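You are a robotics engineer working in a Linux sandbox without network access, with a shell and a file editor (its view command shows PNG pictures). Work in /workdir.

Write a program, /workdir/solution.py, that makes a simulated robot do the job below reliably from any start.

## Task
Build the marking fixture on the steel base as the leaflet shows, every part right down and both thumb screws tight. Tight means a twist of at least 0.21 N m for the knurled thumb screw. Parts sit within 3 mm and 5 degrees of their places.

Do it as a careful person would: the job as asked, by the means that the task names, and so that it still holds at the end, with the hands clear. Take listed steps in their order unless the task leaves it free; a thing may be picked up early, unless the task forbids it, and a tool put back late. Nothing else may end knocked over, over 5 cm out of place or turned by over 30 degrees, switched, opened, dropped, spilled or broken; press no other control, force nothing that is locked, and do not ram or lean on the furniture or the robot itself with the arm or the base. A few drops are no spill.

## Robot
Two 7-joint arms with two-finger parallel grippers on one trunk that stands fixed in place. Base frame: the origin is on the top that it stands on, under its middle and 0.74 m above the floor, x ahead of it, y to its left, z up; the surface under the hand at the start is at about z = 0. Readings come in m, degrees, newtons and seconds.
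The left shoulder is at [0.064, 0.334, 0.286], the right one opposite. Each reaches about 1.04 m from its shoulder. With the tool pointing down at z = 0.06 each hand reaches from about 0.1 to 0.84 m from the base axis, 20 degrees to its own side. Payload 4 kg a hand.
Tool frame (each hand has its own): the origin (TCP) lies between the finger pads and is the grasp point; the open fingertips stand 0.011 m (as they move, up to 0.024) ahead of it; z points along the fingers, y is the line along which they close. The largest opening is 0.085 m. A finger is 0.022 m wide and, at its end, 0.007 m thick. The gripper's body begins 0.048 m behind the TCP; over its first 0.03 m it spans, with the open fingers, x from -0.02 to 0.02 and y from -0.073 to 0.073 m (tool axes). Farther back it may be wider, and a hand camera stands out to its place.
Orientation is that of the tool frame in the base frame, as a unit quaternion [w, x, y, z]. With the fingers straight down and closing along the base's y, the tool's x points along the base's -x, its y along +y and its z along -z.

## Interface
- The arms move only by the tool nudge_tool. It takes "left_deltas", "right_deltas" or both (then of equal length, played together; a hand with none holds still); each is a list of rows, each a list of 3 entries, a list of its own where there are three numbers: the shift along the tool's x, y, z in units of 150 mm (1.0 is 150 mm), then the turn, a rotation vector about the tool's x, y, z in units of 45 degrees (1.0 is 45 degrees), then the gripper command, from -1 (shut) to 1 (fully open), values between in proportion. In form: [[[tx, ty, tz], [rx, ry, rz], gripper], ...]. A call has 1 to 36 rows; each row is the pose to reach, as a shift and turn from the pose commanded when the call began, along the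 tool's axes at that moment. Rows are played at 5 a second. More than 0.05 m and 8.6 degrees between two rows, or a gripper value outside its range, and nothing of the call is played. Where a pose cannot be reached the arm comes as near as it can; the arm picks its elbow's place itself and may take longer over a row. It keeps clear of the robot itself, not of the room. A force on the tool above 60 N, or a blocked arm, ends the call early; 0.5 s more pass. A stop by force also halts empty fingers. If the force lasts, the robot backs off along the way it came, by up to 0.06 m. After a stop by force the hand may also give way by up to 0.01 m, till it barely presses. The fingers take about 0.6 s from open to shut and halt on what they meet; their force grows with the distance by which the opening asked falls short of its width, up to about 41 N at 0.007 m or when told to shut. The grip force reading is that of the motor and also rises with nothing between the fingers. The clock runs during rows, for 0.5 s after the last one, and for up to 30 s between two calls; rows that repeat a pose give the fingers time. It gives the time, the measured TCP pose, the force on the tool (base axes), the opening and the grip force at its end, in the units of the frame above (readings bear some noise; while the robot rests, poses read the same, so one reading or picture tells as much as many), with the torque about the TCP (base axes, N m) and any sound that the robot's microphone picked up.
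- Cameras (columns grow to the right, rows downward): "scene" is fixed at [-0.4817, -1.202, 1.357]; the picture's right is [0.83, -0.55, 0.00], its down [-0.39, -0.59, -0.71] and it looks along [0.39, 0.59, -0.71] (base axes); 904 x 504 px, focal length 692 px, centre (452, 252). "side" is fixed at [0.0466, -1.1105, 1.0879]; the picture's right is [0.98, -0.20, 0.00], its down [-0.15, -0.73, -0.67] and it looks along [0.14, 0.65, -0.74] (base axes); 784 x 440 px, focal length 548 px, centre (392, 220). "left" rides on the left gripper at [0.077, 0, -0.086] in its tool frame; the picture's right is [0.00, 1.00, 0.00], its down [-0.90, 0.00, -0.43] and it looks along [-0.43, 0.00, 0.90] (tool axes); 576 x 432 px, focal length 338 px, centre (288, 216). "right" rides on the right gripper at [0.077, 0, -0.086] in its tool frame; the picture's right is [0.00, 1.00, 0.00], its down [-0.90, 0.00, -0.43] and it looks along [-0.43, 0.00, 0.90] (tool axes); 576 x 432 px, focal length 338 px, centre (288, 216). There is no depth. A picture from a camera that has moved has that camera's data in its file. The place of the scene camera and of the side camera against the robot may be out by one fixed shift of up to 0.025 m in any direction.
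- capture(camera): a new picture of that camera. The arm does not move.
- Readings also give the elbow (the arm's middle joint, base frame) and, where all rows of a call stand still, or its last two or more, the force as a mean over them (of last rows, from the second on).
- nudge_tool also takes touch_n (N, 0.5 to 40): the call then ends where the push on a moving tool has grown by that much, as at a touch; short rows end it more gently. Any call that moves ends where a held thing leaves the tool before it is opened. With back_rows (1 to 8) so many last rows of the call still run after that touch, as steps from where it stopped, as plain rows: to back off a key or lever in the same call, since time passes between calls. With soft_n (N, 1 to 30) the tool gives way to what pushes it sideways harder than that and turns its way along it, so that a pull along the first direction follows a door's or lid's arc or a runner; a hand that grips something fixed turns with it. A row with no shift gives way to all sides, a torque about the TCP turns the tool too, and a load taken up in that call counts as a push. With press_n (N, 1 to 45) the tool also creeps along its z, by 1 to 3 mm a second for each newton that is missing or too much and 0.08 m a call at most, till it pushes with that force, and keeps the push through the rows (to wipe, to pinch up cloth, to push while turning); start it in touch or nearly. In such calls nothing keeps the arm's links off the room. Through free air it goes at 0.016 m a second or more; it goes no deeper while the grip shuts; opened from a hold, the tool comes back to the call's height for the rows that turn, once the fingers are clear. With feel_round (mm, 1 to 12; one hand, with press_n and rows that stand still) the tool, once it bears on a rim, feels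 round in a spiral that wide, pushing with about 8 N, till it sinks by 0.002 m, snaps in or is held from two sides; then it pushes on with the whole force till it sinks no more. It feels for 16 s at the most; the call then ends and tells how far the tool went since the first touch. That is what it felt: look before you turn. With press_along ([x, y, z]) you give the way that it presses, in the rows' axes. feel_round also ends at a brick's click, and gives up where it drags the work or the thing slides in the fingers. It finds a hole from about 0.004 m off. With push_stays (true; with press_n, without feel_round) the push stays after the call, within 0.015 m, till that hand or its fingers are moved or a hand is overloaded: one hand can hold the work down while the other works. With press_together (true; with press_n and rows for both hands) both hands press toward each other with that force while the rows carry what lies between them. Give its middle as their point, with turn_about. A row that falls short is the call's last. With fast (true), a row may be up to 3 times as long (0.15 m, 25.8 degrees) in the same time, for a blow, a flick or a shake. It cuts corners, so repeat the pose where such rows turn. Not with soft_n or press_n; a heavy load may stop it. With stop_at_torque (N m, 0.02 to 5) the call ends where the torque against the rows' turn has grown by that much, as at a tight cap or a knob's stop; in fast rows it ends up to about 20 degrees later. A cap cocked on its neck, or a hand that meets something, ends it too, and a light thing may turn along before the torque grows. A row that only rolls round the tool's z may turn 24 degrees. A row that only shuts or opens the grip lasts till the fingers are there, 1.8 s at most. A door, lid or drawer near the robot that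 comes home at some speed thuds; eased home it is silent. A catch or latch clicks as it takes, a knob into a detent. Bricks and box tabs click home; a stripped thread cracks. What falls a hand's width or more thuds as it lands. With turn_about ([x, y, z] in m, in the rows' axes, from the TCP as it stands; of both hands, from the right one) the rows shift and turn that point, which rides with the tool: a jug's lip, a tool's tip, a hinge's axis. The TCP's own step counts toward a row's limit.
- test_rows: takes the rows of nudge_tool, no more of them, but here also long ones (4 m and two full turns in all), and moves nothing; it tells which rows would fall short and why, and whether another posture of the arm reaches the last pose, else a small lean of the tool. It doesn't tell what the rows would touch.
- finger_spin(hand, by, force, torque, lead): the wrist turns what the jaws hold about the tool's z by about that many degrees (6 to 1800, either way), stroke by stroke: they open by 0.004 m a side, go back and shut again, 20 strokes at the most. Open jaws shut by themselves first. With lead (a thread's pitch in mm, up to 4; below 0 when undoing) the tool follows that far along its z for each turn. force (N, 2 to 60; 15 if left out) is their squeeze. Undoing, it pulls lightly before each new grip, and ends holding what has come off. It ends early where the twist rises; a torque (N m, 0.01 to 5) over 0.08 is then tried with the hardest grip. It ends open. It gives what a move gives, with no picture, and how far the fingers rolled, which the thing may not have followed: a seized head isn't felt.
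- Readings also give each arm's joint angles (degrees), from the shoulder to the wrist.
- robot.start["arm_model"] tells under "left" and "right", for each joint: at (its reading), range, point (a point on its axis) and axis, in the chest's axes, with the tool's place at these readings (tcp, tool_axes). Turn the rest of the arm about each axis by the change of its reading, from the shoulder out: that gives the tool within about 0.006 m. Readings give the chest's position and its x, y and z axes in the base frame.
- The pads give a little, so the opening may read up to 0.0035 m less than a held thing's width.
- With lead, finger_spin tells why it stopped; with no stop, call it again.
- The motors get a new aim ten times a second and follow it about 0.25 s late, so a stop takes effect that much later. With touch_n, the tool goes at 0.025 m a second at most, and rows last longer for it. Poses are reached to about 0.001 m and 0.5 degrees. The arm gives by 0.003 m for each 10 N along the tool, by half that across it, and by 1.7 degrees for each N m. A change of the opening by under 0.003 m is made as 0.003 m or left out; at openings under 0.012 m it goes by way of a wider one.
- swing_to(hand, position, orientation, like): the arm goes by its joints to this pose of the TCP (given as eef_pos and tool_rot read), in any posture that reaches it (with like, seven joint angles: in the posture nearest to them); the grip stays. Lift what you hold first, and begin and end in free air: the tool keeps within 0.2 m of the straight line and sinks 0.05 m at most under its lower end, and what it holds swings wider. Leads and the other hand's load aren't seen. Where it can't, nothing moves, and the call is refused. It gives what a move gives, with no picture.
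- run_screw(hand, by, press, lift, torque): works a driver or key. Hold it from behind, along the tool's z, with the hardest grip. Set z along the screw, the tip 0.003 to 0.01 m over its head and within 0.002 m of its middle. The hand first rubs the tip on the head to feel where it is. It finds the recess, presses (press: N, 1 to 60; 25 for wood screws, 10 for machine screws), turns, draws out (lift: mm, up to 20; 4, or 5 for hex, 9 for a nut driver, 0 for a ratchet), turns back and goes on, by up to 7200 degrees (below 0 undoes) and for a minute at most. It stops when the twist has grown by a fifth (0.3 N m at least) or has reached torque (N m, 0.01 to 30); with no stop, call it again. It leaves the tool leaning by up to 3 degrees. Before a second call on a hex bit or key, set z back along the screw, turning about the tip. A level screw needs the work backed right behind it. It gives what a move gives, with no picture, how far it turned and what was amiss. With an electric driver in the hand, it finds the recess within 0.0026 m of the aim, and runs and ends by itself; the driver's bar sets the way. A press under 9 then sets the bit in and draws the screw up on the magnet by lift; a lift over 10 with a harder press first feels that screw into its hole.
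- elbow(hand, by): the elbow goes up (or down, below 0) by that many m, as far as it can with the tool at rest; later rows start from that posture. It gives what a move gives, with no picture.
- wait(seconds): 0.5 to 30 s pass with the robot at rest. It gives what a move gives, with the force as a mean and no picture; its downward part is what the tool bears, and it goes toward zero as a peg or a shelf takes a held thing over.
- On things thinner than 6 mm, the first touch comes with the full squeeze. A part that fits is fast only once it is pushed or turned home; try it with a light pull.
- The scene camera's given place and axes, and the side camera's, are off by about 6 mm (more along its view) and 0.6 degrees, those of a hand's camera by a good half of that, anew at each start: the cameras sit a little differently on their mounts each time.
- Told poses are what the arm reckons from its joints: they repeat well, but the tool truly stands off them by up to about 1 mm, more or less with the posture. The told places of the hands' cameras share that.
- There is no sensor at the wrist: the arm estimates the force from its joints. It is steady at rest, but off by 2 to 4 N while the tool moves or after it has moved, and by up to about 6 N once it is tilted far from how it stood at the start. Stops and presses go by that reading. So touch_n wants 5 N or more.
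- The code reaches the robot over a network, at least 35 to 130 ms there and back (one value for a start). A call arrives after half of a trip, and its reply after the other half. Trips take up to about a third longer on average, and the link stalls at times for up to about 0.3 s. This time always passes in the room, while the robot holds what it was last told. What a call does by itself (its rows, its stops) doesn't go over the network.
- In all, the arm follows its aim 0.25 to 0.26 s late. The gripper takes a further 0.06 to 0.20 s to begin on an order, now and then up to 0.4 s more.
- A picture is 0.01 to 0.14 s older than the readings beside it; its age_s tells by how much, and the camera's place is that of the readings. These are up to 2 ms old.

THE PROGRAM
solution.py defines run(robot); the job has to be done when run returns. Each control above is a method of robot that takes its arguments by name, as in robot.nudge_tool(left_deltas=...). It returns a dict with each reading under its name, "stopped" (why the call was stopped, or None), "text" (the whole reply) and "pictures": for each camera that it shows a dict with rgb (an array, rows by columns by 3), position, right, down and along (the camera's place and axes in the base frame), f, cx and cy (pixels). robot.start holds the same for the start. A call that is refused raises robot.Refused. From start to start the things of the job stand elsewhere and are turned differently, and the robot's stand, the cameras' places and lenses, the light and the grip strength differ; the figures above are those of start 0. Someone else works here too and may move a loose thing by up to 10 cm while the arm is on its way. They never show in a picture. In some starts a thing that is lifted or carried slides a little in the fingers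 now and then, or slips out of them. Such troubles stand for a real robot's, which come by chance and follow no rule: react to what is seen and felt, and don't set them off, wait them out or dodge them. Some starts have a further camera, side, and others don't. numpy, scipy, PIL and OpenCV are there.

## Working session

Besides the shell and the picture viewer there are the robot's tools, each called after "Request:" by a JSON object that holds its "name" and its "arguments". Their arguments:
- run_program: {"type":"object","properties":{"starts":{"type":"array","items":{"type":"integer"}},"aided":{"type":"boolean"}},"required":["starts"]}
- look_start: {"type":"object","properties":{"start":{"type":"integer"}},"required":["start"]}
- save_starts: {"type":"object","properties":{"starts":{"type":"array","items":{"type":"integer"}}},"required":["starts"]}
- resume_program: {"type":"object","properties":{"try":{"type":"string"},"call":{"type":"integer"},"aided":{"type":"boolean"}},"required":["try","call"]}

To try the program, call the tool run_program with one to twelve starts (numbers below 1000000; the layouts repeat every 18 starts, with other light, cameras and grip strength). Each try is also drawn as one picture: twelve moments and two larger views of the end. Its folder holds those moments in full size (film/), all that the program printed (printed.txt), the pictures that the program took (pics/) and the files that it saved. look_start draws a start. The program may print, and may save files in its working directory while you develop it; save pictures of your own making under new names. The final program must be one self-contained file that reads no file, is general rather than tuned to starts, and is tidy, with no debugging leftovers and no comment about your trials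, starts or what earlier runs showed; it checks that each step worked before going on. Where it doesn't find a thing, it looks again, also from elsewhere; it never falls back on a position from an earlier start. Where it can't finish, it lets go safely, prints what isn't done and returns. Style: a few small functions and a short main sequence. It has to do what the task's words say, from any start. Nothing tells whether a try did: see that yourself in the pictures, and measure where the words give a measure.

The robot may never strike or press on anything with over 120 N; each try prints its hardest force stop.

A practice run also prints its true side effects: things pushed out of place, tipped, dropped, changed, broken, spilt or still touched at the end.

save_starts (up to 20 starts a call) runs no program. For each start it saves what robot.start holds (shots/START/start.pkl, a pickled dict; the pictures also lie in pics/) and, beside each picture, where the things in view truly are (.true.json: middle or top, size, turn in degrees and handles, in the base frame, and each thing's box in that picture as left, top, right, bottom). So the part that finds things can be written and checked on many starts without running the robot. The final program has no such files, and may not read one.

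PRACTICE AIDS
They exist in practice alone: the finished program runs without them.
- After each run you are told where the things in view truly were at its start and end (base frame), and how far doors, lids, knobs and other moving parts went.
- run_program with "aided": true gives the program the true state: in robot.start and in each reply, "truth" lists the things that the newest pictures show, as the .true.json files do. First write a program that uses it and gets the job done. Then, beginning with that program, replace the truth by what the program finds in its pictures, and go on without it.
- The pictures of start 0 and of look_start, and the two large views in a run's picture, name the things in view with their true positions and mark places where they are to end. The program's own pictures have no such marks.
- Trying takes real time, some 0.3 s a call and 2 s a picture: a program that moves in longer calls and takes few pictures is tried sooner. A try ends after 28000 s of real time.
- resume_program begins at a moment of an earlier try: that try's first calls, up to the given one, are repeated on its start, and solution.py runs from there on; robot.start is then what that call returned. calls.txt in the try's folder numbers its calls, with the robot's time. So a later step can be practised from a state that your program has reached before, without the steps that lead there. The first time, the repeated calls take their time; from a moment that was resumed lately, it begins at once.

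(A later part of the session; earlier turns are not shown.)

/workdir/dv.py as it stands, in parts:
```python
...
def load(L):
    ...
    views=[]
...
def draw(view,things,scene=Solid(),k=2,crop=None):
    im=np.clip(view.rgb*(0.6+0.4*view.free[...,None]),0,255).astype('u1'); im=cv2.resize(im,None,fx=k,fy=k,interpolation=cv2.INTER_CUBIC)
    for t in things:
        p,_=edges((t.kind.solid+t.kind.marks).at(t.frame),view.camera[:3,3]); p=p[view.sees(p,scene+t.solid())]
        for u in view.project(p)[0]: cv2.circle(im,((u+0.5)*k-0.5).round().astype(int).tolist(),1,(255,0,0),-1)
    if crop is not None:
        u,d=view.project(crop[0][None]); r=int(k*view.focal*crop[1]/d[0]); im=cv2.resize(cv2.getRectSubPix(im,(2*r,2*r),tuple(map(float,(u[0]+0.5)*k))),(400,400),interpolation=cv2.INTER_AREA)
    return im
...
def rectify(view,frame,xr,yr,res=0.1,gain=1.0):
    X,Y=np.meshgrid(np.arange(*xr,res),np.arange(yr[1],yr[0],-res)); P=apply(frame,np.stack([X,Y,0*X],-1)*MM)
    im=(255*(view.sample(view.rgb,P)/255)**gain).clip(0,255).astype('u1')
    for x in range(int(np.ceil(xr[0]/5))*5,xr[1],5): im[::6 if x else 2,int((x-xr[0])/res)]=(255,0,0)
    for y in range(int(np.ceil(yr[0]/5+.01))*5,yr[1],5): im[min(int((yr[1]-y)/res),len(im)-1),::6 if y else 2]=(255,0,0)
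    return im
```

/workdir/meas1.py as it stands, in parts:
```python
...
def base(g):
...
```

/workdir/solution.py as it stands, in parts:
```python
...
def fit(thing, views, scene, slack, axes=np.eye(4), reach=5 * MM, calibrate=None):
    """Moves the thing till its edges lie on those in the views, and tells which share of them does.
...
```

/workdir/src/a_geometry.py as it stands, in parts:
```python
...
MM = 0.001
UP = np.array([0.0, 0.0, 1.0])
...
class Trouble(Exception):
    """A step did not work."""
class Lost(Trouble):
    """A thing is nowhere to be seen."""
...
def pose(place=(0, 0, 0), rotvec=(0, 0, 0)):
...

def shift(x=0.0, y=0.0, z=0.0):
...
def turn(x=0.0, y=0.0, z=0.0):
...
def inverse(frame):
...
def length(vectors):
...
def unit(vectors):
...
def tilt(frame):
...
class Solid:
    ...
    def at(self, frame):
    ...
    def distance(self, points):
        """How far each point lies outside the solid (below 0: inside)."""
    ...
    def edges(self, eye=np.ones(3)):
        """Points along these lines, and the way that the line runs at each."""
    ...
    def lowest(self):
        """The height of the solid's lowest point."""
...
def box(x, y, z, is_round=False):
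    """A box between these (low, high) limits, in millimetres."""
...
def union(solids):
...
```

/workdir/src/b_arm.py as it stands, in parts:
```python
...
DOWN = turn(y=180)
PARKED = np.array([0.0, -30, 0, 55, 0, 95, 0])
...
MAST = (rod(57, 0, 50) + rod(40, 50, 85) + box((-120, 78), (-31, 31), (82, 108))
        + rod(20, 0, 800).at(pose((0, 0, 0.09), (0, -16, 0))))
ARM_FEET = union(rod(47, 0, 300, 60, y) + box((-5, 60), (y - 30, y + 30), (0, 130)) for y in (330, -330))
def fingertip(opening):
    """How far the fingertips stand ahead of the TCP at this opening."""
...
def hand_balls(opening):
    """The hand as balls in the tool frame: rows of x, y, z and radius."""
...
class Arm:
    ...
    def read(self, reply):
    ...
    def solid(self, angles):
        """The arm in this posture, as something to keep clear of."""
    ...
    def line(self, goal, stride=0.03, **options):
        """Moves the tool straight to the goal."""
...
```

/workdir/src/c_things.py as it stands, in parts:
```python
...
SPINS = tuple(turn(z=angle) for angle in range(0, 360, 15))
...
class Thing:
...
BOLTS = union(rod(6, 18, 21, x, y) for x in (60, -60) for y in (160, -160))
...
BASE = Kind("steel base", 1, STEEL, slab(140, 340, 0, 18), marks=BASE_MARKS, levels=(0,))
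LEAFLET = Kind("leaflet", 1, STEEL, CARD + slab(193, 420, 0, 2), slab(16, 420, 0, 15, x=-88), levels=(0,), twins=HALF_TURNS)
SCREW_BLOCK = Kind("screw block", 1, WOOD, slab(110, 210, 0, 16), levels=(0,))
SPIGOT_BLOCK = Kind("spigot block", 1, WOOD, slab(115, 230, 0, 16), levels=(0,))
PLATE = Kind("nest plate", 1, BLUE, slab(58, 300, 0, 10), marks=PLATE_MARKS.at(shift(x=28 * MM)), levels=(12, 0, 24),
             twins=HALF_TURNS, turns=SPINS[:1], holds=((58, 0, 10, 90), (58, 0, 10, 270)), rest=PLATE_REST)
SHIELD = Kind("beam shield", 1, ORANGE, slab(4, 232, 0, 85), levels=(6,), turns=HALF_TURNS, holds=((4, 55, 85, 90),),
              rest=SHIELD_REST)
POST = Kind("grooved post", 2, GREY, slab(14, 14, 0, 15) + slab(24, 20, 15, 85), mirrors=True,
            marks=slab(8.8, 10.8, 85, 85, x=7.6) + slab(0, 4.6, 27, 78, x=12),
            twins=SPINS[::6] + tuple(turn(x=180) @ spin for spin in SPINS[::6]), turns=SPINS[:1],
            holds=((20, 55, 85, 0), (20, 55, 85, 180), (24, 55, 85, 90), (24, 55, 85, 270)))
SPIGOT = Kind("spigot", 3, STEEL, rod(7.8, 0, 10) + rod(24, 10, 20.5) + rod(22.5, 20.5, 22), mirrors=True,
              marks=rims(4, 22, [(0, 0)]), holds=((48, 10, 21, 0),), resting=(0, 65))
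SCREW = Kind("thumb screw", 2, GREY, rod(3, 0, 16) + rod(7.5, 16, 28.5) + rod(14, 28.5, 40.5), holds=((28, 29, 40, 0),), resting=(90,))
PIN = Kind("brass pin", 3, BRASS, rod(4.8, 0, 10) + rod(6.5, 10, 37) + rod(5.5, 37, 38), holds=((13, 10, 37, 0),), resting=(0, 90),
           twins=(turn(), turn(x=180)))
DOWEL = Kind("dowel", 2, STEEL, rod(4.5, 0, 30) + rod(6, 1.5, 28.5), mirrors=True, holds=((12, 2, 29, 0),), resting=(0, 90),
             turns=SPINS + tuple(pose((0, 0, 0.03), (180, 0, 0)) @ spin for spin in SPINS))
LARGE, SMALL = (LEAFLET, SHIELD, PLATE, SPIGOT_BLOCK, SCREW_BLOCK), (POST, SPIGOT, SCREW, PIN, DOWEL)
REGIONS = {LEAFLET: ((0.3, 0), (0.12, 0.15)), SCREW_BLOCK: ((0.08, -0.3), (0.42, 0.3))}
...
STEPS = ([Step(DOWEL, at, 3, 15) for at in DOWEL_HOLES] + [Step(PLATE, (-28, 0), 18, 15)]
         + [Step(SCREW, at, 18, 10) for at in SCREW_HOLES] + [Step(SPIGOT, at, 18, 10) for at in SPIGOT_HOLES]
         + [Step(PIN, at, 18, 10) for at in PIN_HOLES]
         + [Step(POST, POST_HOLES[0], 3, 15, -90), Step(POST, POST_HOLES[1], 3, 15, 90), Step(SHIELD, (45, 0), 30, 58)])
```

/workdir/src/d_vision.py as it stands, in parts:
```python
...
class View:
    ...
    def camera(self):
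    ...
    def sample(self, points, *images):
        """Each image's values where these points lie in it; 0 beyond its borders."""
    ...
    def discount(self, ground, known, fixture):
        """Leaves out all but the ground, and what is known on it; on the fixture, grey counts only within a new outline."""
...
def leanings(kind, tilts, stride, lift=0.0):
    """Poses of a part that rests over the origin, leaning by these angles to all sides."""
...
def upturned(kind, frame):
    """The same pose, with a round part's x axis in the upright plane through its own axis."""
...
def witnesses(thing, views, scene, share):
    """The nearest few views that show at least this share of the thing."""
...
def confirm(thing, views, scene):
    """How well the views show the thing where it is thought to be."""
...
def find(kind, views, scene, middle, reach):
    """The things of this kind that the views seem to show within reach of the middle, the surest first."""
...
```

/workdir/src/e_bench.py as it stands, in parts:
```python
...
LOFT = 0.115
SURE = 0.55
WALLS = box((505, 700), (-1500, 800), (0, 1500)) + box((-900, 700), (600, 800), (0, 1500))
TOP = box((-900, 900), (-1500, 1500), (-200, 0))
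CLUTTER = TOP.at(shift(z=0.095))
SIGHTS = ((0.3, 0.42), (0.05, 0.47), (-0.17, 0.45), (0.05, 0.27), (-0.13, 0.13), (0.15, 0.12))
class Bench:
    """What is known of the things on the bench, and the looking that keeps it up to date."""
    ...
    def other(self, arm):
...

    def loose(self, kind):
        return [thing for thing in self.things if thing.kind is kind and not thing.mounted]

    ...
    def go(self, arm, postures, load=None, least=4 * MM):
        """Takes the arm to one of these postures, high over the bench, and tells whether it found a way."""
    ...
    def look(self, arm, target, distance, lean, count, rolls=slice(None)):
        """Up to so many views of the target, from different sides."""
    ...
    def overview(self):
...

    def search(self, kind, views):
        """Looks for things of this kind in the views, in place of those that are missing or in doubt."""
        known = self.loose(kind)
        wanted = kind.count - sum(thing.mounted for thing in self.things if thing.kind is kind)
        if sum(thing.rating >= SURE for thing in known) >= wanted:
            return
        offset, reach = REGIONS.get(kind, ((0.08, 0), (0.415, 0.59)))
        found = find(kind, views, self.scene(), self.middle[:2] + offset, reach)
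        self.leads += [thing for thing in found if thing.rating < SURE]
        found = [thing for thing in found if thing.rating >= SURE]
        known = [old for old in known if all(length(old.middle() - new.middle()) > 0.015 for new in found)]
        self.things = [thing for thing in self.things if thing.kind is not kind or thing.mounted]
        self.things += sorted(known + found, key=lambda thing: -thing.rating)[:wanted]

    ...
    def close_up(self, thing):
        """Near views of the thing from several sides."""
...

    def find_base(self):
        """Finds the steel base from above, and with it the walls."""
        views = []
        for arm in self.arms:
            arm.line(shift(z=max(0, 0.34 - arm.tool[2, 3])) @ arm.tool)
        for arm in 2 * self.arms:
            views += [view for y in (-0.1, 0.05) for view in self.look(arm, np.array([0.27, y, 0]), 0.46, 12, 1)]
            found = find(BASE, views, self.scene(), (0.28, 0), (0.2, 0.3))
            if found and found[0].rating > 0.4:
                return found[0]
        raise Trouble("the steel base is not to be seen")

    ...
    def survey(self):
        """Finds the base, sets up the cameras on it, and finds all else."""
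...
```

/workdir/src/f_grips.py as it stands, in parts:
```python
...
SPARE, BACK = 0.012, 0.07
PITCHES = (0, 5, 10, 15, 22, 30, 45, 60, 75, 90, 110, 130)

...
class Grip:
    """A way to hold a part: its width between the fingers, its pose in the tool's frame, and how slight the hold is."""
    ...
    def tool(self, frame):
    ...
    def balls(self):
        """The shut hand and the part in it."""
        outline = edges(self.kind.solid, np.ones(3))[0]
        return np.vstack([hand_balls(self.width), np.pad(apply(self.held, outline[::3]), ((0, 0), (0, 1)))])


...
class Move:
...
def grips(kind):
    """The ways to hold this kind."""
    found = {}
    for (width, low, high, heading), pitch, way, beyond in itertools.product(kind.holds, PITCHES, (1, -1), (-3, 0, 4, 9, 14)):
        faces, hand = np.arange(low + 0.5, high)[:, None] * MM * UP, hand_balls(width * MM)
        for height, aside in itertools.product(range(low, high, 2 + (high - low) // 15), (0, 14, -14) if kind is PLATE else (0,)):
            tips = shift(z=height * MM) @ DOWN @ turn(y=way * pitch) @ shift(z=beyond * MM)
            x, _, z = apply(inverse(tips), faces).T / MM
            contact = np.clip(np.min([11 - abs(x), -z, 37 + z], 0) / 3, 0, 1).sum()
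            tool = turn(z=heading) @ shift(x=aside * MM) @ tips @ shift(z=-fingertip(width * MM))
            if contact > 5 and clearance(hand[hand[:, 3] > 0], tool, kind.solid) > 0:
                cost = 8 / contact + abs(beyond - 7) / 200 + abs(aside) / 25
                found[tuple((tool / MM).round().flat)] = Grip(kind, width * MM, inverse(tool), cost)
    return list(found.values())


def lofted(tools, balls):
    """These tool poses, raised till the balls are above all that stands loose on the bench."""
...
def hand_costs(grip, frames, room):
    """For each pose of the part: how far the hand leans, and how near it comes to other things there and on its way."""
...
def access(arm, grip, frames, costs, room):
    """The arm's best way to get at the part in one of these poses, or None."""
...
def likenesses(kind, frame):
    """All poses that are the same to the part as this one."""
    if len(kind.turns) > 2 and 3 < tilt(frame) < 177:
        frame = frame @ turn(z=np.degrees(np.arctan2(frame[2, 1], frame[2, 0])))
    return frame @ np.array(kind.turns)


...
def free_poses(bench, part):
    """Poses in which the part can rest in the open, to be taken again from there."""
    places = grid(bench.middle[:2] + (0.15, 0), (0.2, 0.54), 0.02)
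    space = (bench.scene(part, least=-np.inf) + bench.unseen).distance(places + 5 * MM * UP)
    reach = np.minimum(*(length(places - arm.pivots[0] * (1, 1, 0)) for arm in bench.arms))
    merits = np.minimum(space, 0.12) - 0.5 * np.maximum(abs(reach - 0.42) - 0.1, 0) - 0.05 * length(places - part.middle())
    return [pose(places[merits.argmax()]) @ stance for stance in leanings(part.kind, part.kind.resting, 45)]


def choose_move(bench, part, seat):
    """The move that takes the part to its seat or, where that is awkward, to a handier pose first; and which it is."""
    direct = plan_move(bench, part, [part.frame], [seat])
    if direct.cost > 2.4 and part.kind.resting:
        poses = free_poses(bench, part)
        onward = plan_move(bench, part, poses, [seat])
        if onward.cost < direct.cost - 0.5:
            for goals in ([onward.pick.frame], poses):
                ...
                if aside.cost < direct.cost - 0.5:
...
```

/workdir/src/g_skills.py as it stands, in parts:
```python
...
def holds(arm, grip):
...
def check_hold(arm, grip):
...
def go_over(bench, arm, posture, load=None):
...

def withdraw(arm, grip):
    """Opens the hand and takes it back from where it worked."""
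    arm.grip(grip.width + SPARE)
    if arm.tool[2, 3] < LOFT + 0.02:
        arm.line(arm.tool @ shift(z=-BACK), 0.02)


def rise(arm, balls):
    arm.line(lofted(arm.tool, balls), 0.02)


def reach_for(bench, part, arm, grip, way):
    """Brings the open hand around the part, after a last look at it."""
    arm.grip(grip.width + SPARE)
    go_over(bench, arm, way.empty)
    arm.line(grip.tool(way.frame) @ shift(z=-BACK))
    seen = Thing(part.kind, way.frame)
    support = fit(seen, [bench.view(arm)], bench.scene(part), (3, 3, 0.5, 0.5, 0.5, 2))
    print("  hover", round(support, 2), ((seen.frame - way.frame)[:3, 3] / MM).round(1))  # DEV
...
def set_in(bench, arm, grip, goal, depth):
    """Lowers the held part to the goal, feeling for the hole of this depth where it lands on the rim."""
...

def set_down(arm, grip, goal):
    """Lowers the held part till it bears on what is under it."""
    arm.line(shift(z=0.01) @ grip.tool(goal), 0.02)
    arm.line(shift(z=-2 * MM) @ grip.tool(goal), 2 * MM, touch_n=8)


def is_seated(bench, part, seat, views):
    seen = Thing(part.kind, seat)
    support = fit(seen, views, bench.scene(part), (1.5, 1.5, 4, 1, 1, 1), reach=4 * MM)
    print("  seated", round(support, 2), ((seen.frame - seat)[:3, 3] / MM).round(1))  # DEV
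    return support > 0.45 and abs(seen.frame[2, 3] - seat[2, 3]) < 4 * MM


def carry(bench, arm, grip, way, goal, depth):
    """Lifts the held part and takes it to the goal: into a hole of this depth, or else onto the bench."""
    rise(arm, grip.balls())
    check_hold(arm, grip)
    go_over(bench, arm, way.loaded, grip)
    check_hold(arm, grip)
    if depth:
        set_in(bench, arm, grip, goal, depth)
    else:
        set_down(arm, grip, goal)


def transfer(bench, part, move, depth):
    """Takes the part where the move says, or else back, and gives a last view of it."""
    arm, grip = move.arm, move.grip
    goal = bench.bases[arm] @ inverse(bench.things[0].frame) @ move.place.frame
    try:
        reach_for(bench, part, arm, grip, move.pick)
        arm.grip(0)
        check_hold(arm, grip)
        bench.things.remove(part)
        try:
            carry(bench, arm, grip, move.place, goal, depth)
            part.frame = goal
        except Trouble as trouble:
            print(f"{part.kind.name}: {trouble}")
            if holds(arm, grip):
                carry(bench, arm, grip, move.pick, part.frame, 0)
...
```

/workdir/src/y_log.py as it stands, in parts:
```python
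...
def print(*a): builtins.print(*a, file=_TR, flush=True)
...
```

```bash
cd /workdir && python - <<'E'
f='src/e_bench.py'
s=open(f).read()
s=s.replace('''CLUTTER = TOP''','''GROUND = box((-340, 500), (-595, 595), (-1, 0))
CLUTTER = TOP''')
i=s.index('    def loose('); j=s.index('    def go(')
s=s[:i]+'''    def loose(self, kind, least=-np.inf):
        return [thing for thing in self.things if thing.kind is kind and not thing.mounted and thing.rating >= least]

    def unmounted(self, kind):
        return kind.count - sum(thing.mounted for thing in self.things if thing.kind is kind)

    def misses(self, kind):
        return len(self.loose(kind, SURE)) < self.unmounted(kind)

    def scene(self, *but):
        """All that may hide a thing."""
        things = [thing.solid() for thing in self.things if thing not in but and (thing.rating >= SURE or not thing.kind.holds)]
        return union([MAST, ARM_FEET, WALLS.at(pose(self.middle)), *self.rests.values(), *things])

    def room(self, *but):
        """All that an arm may run into, but for the other arm."""
        things = [thing.solid() for thing in self.things if thing not in but]
        return union([MAST, TOP, WALLS.at(pose(self.middle)), self.unseen, *self.rests.values(), *things])

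'''+s[j:]
i=s.index('    def search('); j=s.index('    def find_base(')
s=s[:i]+'''    def close_up(self, thing, count=3):
        """Near views of the thing from several sides."""
        views, middle = [], thing.middle()
        for arm in sorted(self.arms, key=lambda arm: arm.sign * (self.middle[1] - middle[1])):
            if len(views) < 2:
                views += self.look(arm, middle, 0.22 + 0.8 * thing.kind.size, 28, count)
        return views

    def search(self, kind, views):
        """Doubts the things of this kind that the views do not show where they were, and looks for those that are missing."""
        for thing in self.loose(kind):
            if witnesses(thing, views, self.scene(thing), 0.6):
                thing.rating = confirm(thing, views, self.scene(thing))
        if self.misses(kind):
            offset, reach = REGIONS.get(kind, ((0.08, 0), (0.415, 0.59)))
            found = find(kind, views, self.scene(*[thing for thing in self.loose(kind) if thing.rating < SURE]), self.middle[:2] + offset, reach)
            self.leads += [thing for thing in found if thing.rating < SURE]
            found = [thing for thing in found if thing.rating >= SURE]
            known = [old for old in self.loose(kind) if all(length(old.middle() - new.middle()) > 0.015 for new in found)]
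            self.things = [thing for thing in self.things if thing not in self.loose(kind)]
            self.things += sorted(known + found, key=lambda thing: -thing.rating)[:self.unmounted(kind)]

    def update(self, views):
        """Brings all that is known up to date with these views."""
        for kind in LARGE:
            self.search(kind, views)
            if self.loose(kind):
                self.rests.setdefault(kind, kind.rest.at(self.loose(kind)[0].frame))
        fixture = [thing for thing in self.things if thing.mounted and thing.kind in (BASE, PLATE)]
        known = [thing.solid() for thing in self.things if thing not in fixture and (thing.mounted or thing.kind is LEAFLET)]
        known += [MAST, ARM_FEET, BOLTS.at(fixture[0].frame), *(thing.kind.marks.at(thing.frame) for thing in fixture)]
        for view in views:
            view.discount(GROUND.at(pose(self.middle)), union(known), union(thing.solid() for thing in fixture))
        for kind in SMALL:
            self.search(kind, views)

    def examine(self, thing):
        """Forgets a thing that is thought to be there, looks at its place from near by, and gives what is really there."""
        views = self.close_up(thing)
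        self.things = [other for other in self.things if other is not thing]
        self.update(views)
        self.leads = [lead for lead in self.leads if lead.kind is not thing.kind or length(lead.middle() - thing.middle()) > 0.03]
        return [other for other in self.loose(thing.kind, SURE) if length(other.middle() - thing.middle()) < 0.03]

    def follow_leads(self, kind):
        """Looks at the likeliest places of the missing things of this kind."""
        for _ in range(4):
            leads = [thing for thing in self.loose(kind) if thing.rating < SURE]
            leads += sorted([lead for lead in self.leads if lead.kind is kind], key=lambda lead: -lead.rating)
            if leads and self.misses(kind):
                self.examine(leads[0])

    def locate(self, kind, choice):
        """A loose part of this kind, just seen from near by; one that lies on the base comes first."""
        for rounds in range(5):
            self.follow_leads(kind)
            if self.misses(kind) and (rounds == 0 or not self.loose(kind, SURE)):
                self.update(self.overview())
                self.follow_leads(kind)
            parts = sorted(self.loose(kind, SURE), key=lambda part: (self.things[0].solid().distance(part.middle()) > 0.04, part.middle()[1]))
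            for part in self.examine(parts[choice % len(parts)]) if parts else []:
                return part
        raise Lost(f"no {kind.name} is to be seen")

'''+s[j:]
open(f,'w').write(s)

f='src/f_grips.py'
s=open(f).read()
s=s.replace("PITCHES = (0, 5, 10, 15, 22, 30, 45, 60, 75, 90, 110, 130)","PITCHES = (0, 5, 10, 15, 22, 30, 45, 60, 75, 90, 110, 120, 135)\nDEPTHS = (-5.5, -3, -1.5, 1, 4, 9, 14)")
s=s.replace("(1, -1), (-3, 0, 4, 9, 14))","(1, -1), DEPTHS)")
s=s.replace("outline = edges(self.kind.solid, np.ones(3))[0]","outline = self.kind.solid.edges()[0]")
s=s.replace('''    if len(kind.turns) > 2 and 3 < tilt(frame) < 177:
        frame = frame @ turn(z=np.degrees(np.arctan2(frame[2, 1], frame[2, 0])))
    return frame @ np.array(kind.turns)''','''    return (upturned(kind, frame) if 3 < tilt(frame) < 177 else frame) @ np.array(kind.turns)''')
s=s.replace("space = (bench.scene(part, least=-np.inf) + bench.unseen).distance(places + 5 * MM * UP)","space = (bench.scene(part) + bench.unseen).distance(places + 5 * MM * UP)")
s=s.replace('''    return [pose(places[merits.argmax()]) @ stance for stance in leanings(part.kind, part.kind.resting, 45)]''','''    as_it_lies = shift(*-part.middle()[:2], -part.solid().lowest()) @ part.frame
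    stances = leanings(part.kind, part.kind.resting, 45) or [spin @ as_it_lies for spin in SPINS[::3]]
    return [pose(places[merits.argmax()]) @ stance for stance in stances]''')
s=s.replace("if direct.cost > 2.4 and part.kind.resting:","if direct.cost > 2.4 and part.kind in SMALL:")
open(f,'w').write(s)

f='src/g_skills.py'
s=open(f).read()
i=s.index('def set_down(')
s=s[:i]+'''def set_down(arm, grip, goal):
    """Lowers the held part till it bears on what is under it."""
    arm.line(shift(z=0.01) @ grip.tool(goal), 0.02)
    arm.line(shift(z=-3 * MM) @ grip.tool(goal), 2 * MM, touch_n=8)


def carry(bench, arm, grip, way, goal, depth):
    """Lifts the held part and takes it to the goal: into a hole of this depth, or else onto the bench."""
    rise(arm, grip.balls())
    check_hold(arm, grip)
    go_over(bench, arm, way.loaded, grip)
    check_hold(arm, grip)
    if depth:
        set_in(bench, arm, grip, goal, depth)
    else:
        set_down(arm, grip, goal)


def deliver(bench, part, move, depth):
    """Takes the held part where the move says; failing that back, or else straight down."""
    arm, grip = move.arm, move.grip
    for way, goal, depth in ((move.place, bench.as_reckoned(arm, move.place.frame), depth), (move.pick, part.frame, 0)):
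        try:
            if holds(arm, grip):
                carry(bench, arm, grip, way, goal, depth)
                part.frame = goal
                return
        except Trouble as trouble:
            print(f"{part.kind.name}: {trouble}")
    if holds(arm, grip):
        arm.line(shift(z=-part.kind.solid.at(arm.tool @ grip.held).lowest()) @ arm.tool, touch_n=8)
    print("  LOST at", (arm.tool @ grip.held)[:3, 3].round(3), "from", part.frame[:3, 3].round(3), arm.width)  # DEV
    part.frame, part.rating = pose(arm.tool[:3, 3] * (1, 1, 0)), 0


def transfer(bench, part, move, depth):
    """Picks the part up, delivers it and takes the hand away."""
    arm, grip = move.arm, move.grip
    try:
        reach_for(bench, part, arm, grip, move.pick)
        arm.grip(0)
        check_hold(arm, grip)
        bench.things.remove(part)
        deliver(bench, part, move, depth)
        bench.things.append(part)
    finally:
        withdraw(arm, grip)


def is_seated(bench, arm, part, seat):
    """Whether views from two sides show a part like this one right down in the seat, and the right way round."""
    def support(thing):
        return fit(thing, views, bench.scene(part), (1.5, 1.5, 4, 1, 1, 1), reach=4 * MM)

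    seen = Thing(part.kind, bench.as_reckoned(arm, seat))
    views = bench.look(arm, seen.middle(), 0.2 + 0.8 * part.kind.size, 35, 2) or bench.close_up(seen)
    turned = support(Thing(POST, seen.frame @ turn(z=180))) if views and part.kind is POST else 0
    ok = bool(views) and support(seen) > max(0.45, turned - 0.02) and seen.frame[2, 3] - seat[2, 3] < 3 * MM
    print("  seated", ok, len(views), round(support(Thing(part.kind, seen.frame)), 2), round(turned, 2), ((seen.frame - seat)[:3, 3] / MM).round(1))  # DEV
    return ok


def mount(bench, step):
    """Finds a part for the step and seats it."""
    seat, failures = step.seat(bench.things[0].frame), 0
    for _ in range(12):
        try:
            part = bench.locate(step.kind, failures // 2)
            move, direct = choose_move(bench, part, seat)
            transfer(bench, part, move, step.depth * MM if direct else 0)
            if direct and is_seated(bench, move.arm, part, seat):
                bench.things = [thing for thing in bench.things if thing is not part] + [Thing(step.kind, seat, mounted=True)]
                return bench.things[-1]
        except Lost:
            raise
        except Trouble as trouble:
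            print(f"{step.kind.name}: {trouble}")
            failures += 1
    raise Trouble(f"the {step.kind.name} could not be seated")


def spinning_move(bench, screw):
    """How to hold the screw for spinning: from straight above or, beside an arm's foot, leaning a little away from that."""
    away = min(((screw.frame[:3, 3] - arm.pivots[0]) * (1, 1, 0) for arm in bench.arms), key=length)
    is_cramped = length(away) < 0.17
    grip = Grip(SCREW, 0.028, inverse(shift(z=0.034) @ DOWN @ turn(y=-7 * is_cramped) @ shift(z=7 * MM - fingertip(0.028))))
    frames, room = likenesses(SCREW, screw.frame), bench.room(screw)
    costs = hand_costs(grip, frames, room) + is_cramped * 10 * (1 - grip.tool(frames)[:, :3, 0] @ unit(away))
    ways = {arm: access(arm, grip, frames, costs, room + bench.other(arm).solid(PARKED)) for arm in bench.arms}
    moves = [Move(way.cost, arm, grip, way) for arm, way in ways.items() if way]
    if not moves or costs.max() == np.inf:
        raise Trouble("there is no room to spin the screw")
    return min(moves, key=lambda move: move.cost)


def spin(bench, screw, move, torque):
    """Spins the screw down, and tells whether the twist rose to this torque."""
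    try:
        reach_for(bench, screw, move.arm, move.grip, move.pick)
        for _ in range(3):
            reply = move.arm.read(bench.robot.finger_spin(hand=move.arm.side, by=1000, force=15, torque=torque, lead=1.0))
            print("  spun", move.arm.side, (move.arm.tool[:3, 3] / MM).round(1), [l for l in reply["text"].split("\\n") if "rolled" in l or "stop" in l or "strokes" in l])  # DEV
            if reply["stopped"]:
                return "rose to the torque" in reply["stopped"]
        return False
    finally:
        withdraw(move.arm, move.grip)


def tighten(bench, screw):
    """Turns the thumb screw till it is right down and tight."""
    down = shift(z=-6 * MM) @ screw.frame
    for torque in (0.3, 0.3, 0.25, 0.25):
        try:
            move = spinning_move(bench, screw)
            is_tight = spin(bench, screw, move, torque)
            if is_seated(bench, move.arm, screw, down):
                screw.frame = down
                if is_tight:
                    return
        except Trouble as trouble:
            print(f"{SCREW.name}: {trouble}")
    raise Trouble("a thumb screw could not be tightened")


def run(robot):
    bench = Bench(robot)
    try:
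        bench.survey()
        for step in STEPS:
            part = mount(bench, step)
            if step.kind is SCREW:
                tighten(bench, part)
        print("The fixture is built.")
    except Trouble as trouble:
        print(f"Not finished: {trouble}")
    for arm in bench.arms:
        bench.go(arm, PARKED[None])
'''
s=s.replace('''def withdraw(arm, grip):
    """Opens the hand and takes it back from where it worked."""
    arm.grip(grip.width + SPARE)
    if arm.tool[2, 3] < LOFT + 0.02:
        arm.line(arm.tool @ shift(z=-BACK), 0.02)


def rise(arm, balls):
    arm.line(lofted(arm.tool, balls), 0.02)
''','''def rise(arm, balls):
    arm.line(lofted(arm.tool, balls), 0.02)


def withdraw(arm, grip):
    """Opens the hand, and takes it back and up from where it worked."""
    arm.grip(grip.width + SPARE)
    if arm.tool[2, 3] < LOFT + 0.02:
        arm.line(arm.tool @ shift(z=-BACK), 0.02)
    rise(arm, hand_balls(arm.width))
''')
open(f,'w').write(s)
s=open('src/e_bench.py').read()
s=s.replace('''    def loose(self''','''    def as_reckoned(self, arm, frame):
        """This pose as that arm reckons it, going by where it saw the base."""
        return self.bases[arm] @ inverse(self.things[0].frame) @ frame

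    def loose(self''',1)
open('src/e_bench.py','w').write(s)
s=open('dv.py').read()
s=s.replace("p,_=edges((t.kind.solid+t.kind.marks).at(t.frame),view.camera[:3,3])","p,_=(t.kind.solid+t.kind.marks).at(t.frame).edges(view.eye)").replace("view.free[...,None]","view.telling[...,None]/255").replace("view.sample(view.rgb,P)/255","view.sample(P,view.rgb)[0]/255")
open('dv.py','w').write(s)
E
cat > t_find.py <<'E'
from dv import *
import resource
NAMES={PLATE:'blue nest',SHIELD:'orange',DOWEL:'dowel',SCREW:'knurled',SPIGOT:'round sp',PIN:'brass',POST:'grooved',SCREW_BLOCK:'screw block',SPIGOT_BLOCK:'spigot block',LEAFLET:'fixture'}
def centre(t):
    s=t.kind.solid; lo=(s.frames[:,2,3]-s.halves[:,2]).min(); hi=(s.frames[:,2,3]+s.halves[:,2]).max()
    return (t.frame@[0,0,(lo+hi)/2,1])[:3]
if __name__=='__main__':
  for L in map(int,sys.argv[1:]):
    arms,views,truth=load(L); t0=time.time(); scene=MAST+ARM_FEET; cal={}
    b=find(BASE,views,scene,(0.3,0),(0.2,0.3))[0]
    for side,a in arms.items():
        vs=[v for v in views if v.arm is a]
        fit(b,vs,scene,(20,20,1,.1,.1,5),reach=0.012,calibrate=a); q=fit(b,vs,scene,(20,20,1,.1,.1,5),reach=0.004,calibrate=a); cal[side]=(b.frame,a.mount_error)
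    B=Bench.__new__(Bench); b.mounted=True; B.things=[b]; B.middle=b.middle()*(1,1,0); B.rests={}; B.leads=[]
    B.update(views); s=f'L{L} {time.time()-t0:.0f}s {resource.getrusage(0).ru_maxrss/1e3:.0f}MB'
    for kind in LARGE+SMALL:
        f=B.loose(kind); tr=[x for x in truth if x['name'].startswith(NAMES[kind])]
        s+=f'\n  {kind.name[:9]:9} '+('MISSING ' if B.misses(kind) else '')
        for x in f+[x for x in B.leads if x.kind is kind] if tr else []:
            k=min(tr,key=lambda k:length(centre(x)-k['centre'])); e=(centre(x)-k['centre'])*1000
            s+=f"[{x.rating:.2f} e{length(e[:2]):.1f},{e[2]:.0f} t{tilt(x.frame):.0f}/{k['tilt']}{' BAD' if x in f and (length(e)>6 or abs(tilt(x.frame)%180-k['tilt'])>10) else ''}]"
    print(s,flush=True)
    pickle.dump((cal['left'],cal['right'],[(x.kind.name,x.frame) for x in B.things]),open(f'data/foundb{L}.pkl','wb'))
E
export OMP_NUM_THREADS=1; python t_find.py 0 3
```

```text
L0 18s 192MB
  leaflet   [0.79 e0.8,1 t0/0]
  beam shie [0.82 e0.5,0 t0/0]
  nest plat [0.94 e1.7,1 t0/0]
  spigot bl [0.87 e2.1,1 t0/0]
  screw blo [0.89 e0.6,1 t0/0]
  grooved p [0.77 e0.7,0 t0/0][0.76 e0.9,1 t0/0][0.45 e137.5,-3 t180/0]
  spigot    [0.82 e2.2,-0 t0/0][0.77 e1.9,0 t0/0][0.71 e2.3,0 t0/0]
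  thumb scr [0.75 e0.5,0 t90/90][0.57 e14.6,-0 t90/90 BAD][0.51 e827.9,-0 t90/90][0.33 e206.3,3 t100/90]
  brass pin MISSING [0.84 e1.6,0 t0/0][0.70 e1.2,0 t0/0][0.52 e5.4,4 t163/47]
  dowel     [0.57 e0.9,0 t180/0 BAD][0.56 e1.0,0 t180/0 BAD][0.42 e84.4,-7 t90/0][0.32 e216.4,3 t146/0]
L3 18s 263MB
  leaflet   [0.84 e0.6,3 t0/0]
  beam shie [0.89 e0.9,2 t0/0]
  nest plat [0.87 e0.3,1 t0/0]
  spigot bl [0.86 e0.6,1 t0/0]
  screw blo [0.86 e0.5,3 t0/0]
  grooved p [0.78 e1.6,3 t0/0][0.75 e1.5,2 t0/0][0.51 e73.0,-3 t0/0][0.35 e878.7,-2 t172/0]
  spigot    [0.78 e1.3,0 t0/0][0.72 e1.4,0 t0/0][0.62 e3.3,2 t18/0 BAD][0.31 e76.9,14 t90/0]
  thumb scr [0.72 e1.9,1 t5/0][0.69 e0.5,0 t90/90][0.46 e862.8,6 t49/0][0.43 e844.0,11 t172/0]
  brass pin [0.85 e0.7,0 t0/0][0.79 e0.8,0 t0/0][0.69 e1.8,0 t0/0]
  dowel     [0.77 e1.6,-0 t0/0][0.76 e1.1,0 t0/0][0.48 e169.3,11 t90/0][0.38 e523.6,-9 t90/0]
```

```bash
cd /workdir && ls && wc -l src/*.py && cat mk.sh tf.sh tp.sh
```

```text
body.py
col1.py
crops.py
data
dev_list.py
dv.py
kin0.py
lg.py
lib0.py
meas1.py
mk.sh
mkr.py
mkx.py
old
pics
runs
sheet.py
shots
show_survey.py
showlog.py
solution.py
src
start0
t_base.py
t_case.py
t_find.py
t_leaf.py
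t_mask.py
t_mem.py
t_ortho.py
t_plan.py
t_post.py
t_tint.py
tf.sh
tp.sh
util0.py
v
x1.py
x2.py
x3.py
x4.py
x5.py
x6.py
  159 src/a_geometry.py
  216 src/b_arm.py
  108 src/c_things.py
  303 src/d_vision.py
  182 src/e_bench.py
  158 src/f_grips.py
  219 src/g_skills.py
   52 src/x_dev.py
   33 src/x_survey.py
   66 src/y_log.py
 1496 total
#!/bin/sh
# mk.sh [final]
cd /workdir
if [ "$1" = final ]; then for f in src/[a-g]_*.py; do cat $f; echo; echo; done | grep -v '# DEV' | cat -s > /dev/null; python mkfinal.py
else for f in src/[a-g]_*.py src/y_log.py $1; do cat $f; echo; done > solution.py; fi
python -c "import ast;ast.parse(open('solution.py').read())" && wc -l solution.py
export OMP_NUM_THREADS=1; python t_find.py 0 1 2 3 4 5 6 7 8 > /tmp/a.txt 2>&1 & python t_find.py 9 10 11 12 13 14 15 16 17 > /tmp/b.txt 2>&1; wait; cat /tmp/a.txt /tmp/b.txt > /tmp/f.txt; head -11 /tmp/f.txt; grep -E "^L|BAD|MISS|Error" /tmp/f.txt | sed 's/ base.*//' | cut -c1-170
OMP_NUM_THREADS=1 python t_plan.py 0 1 2 3 4 5 6 7 8 > /tmp/p1.txt & OMP_NUM_THREADS=1 python t_plan.py 9 10 11 12 13 14 15 16 17 > /tmp/p2.txt; wait; cat /tmp/p1.txt /tmp/p2.txt | awk '/^L/||/NONE/||/fix/||/VIA/{print;next}{split($0,a," C"); if (a[2]+0>2.2 || $NF+0>20) print}'
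```

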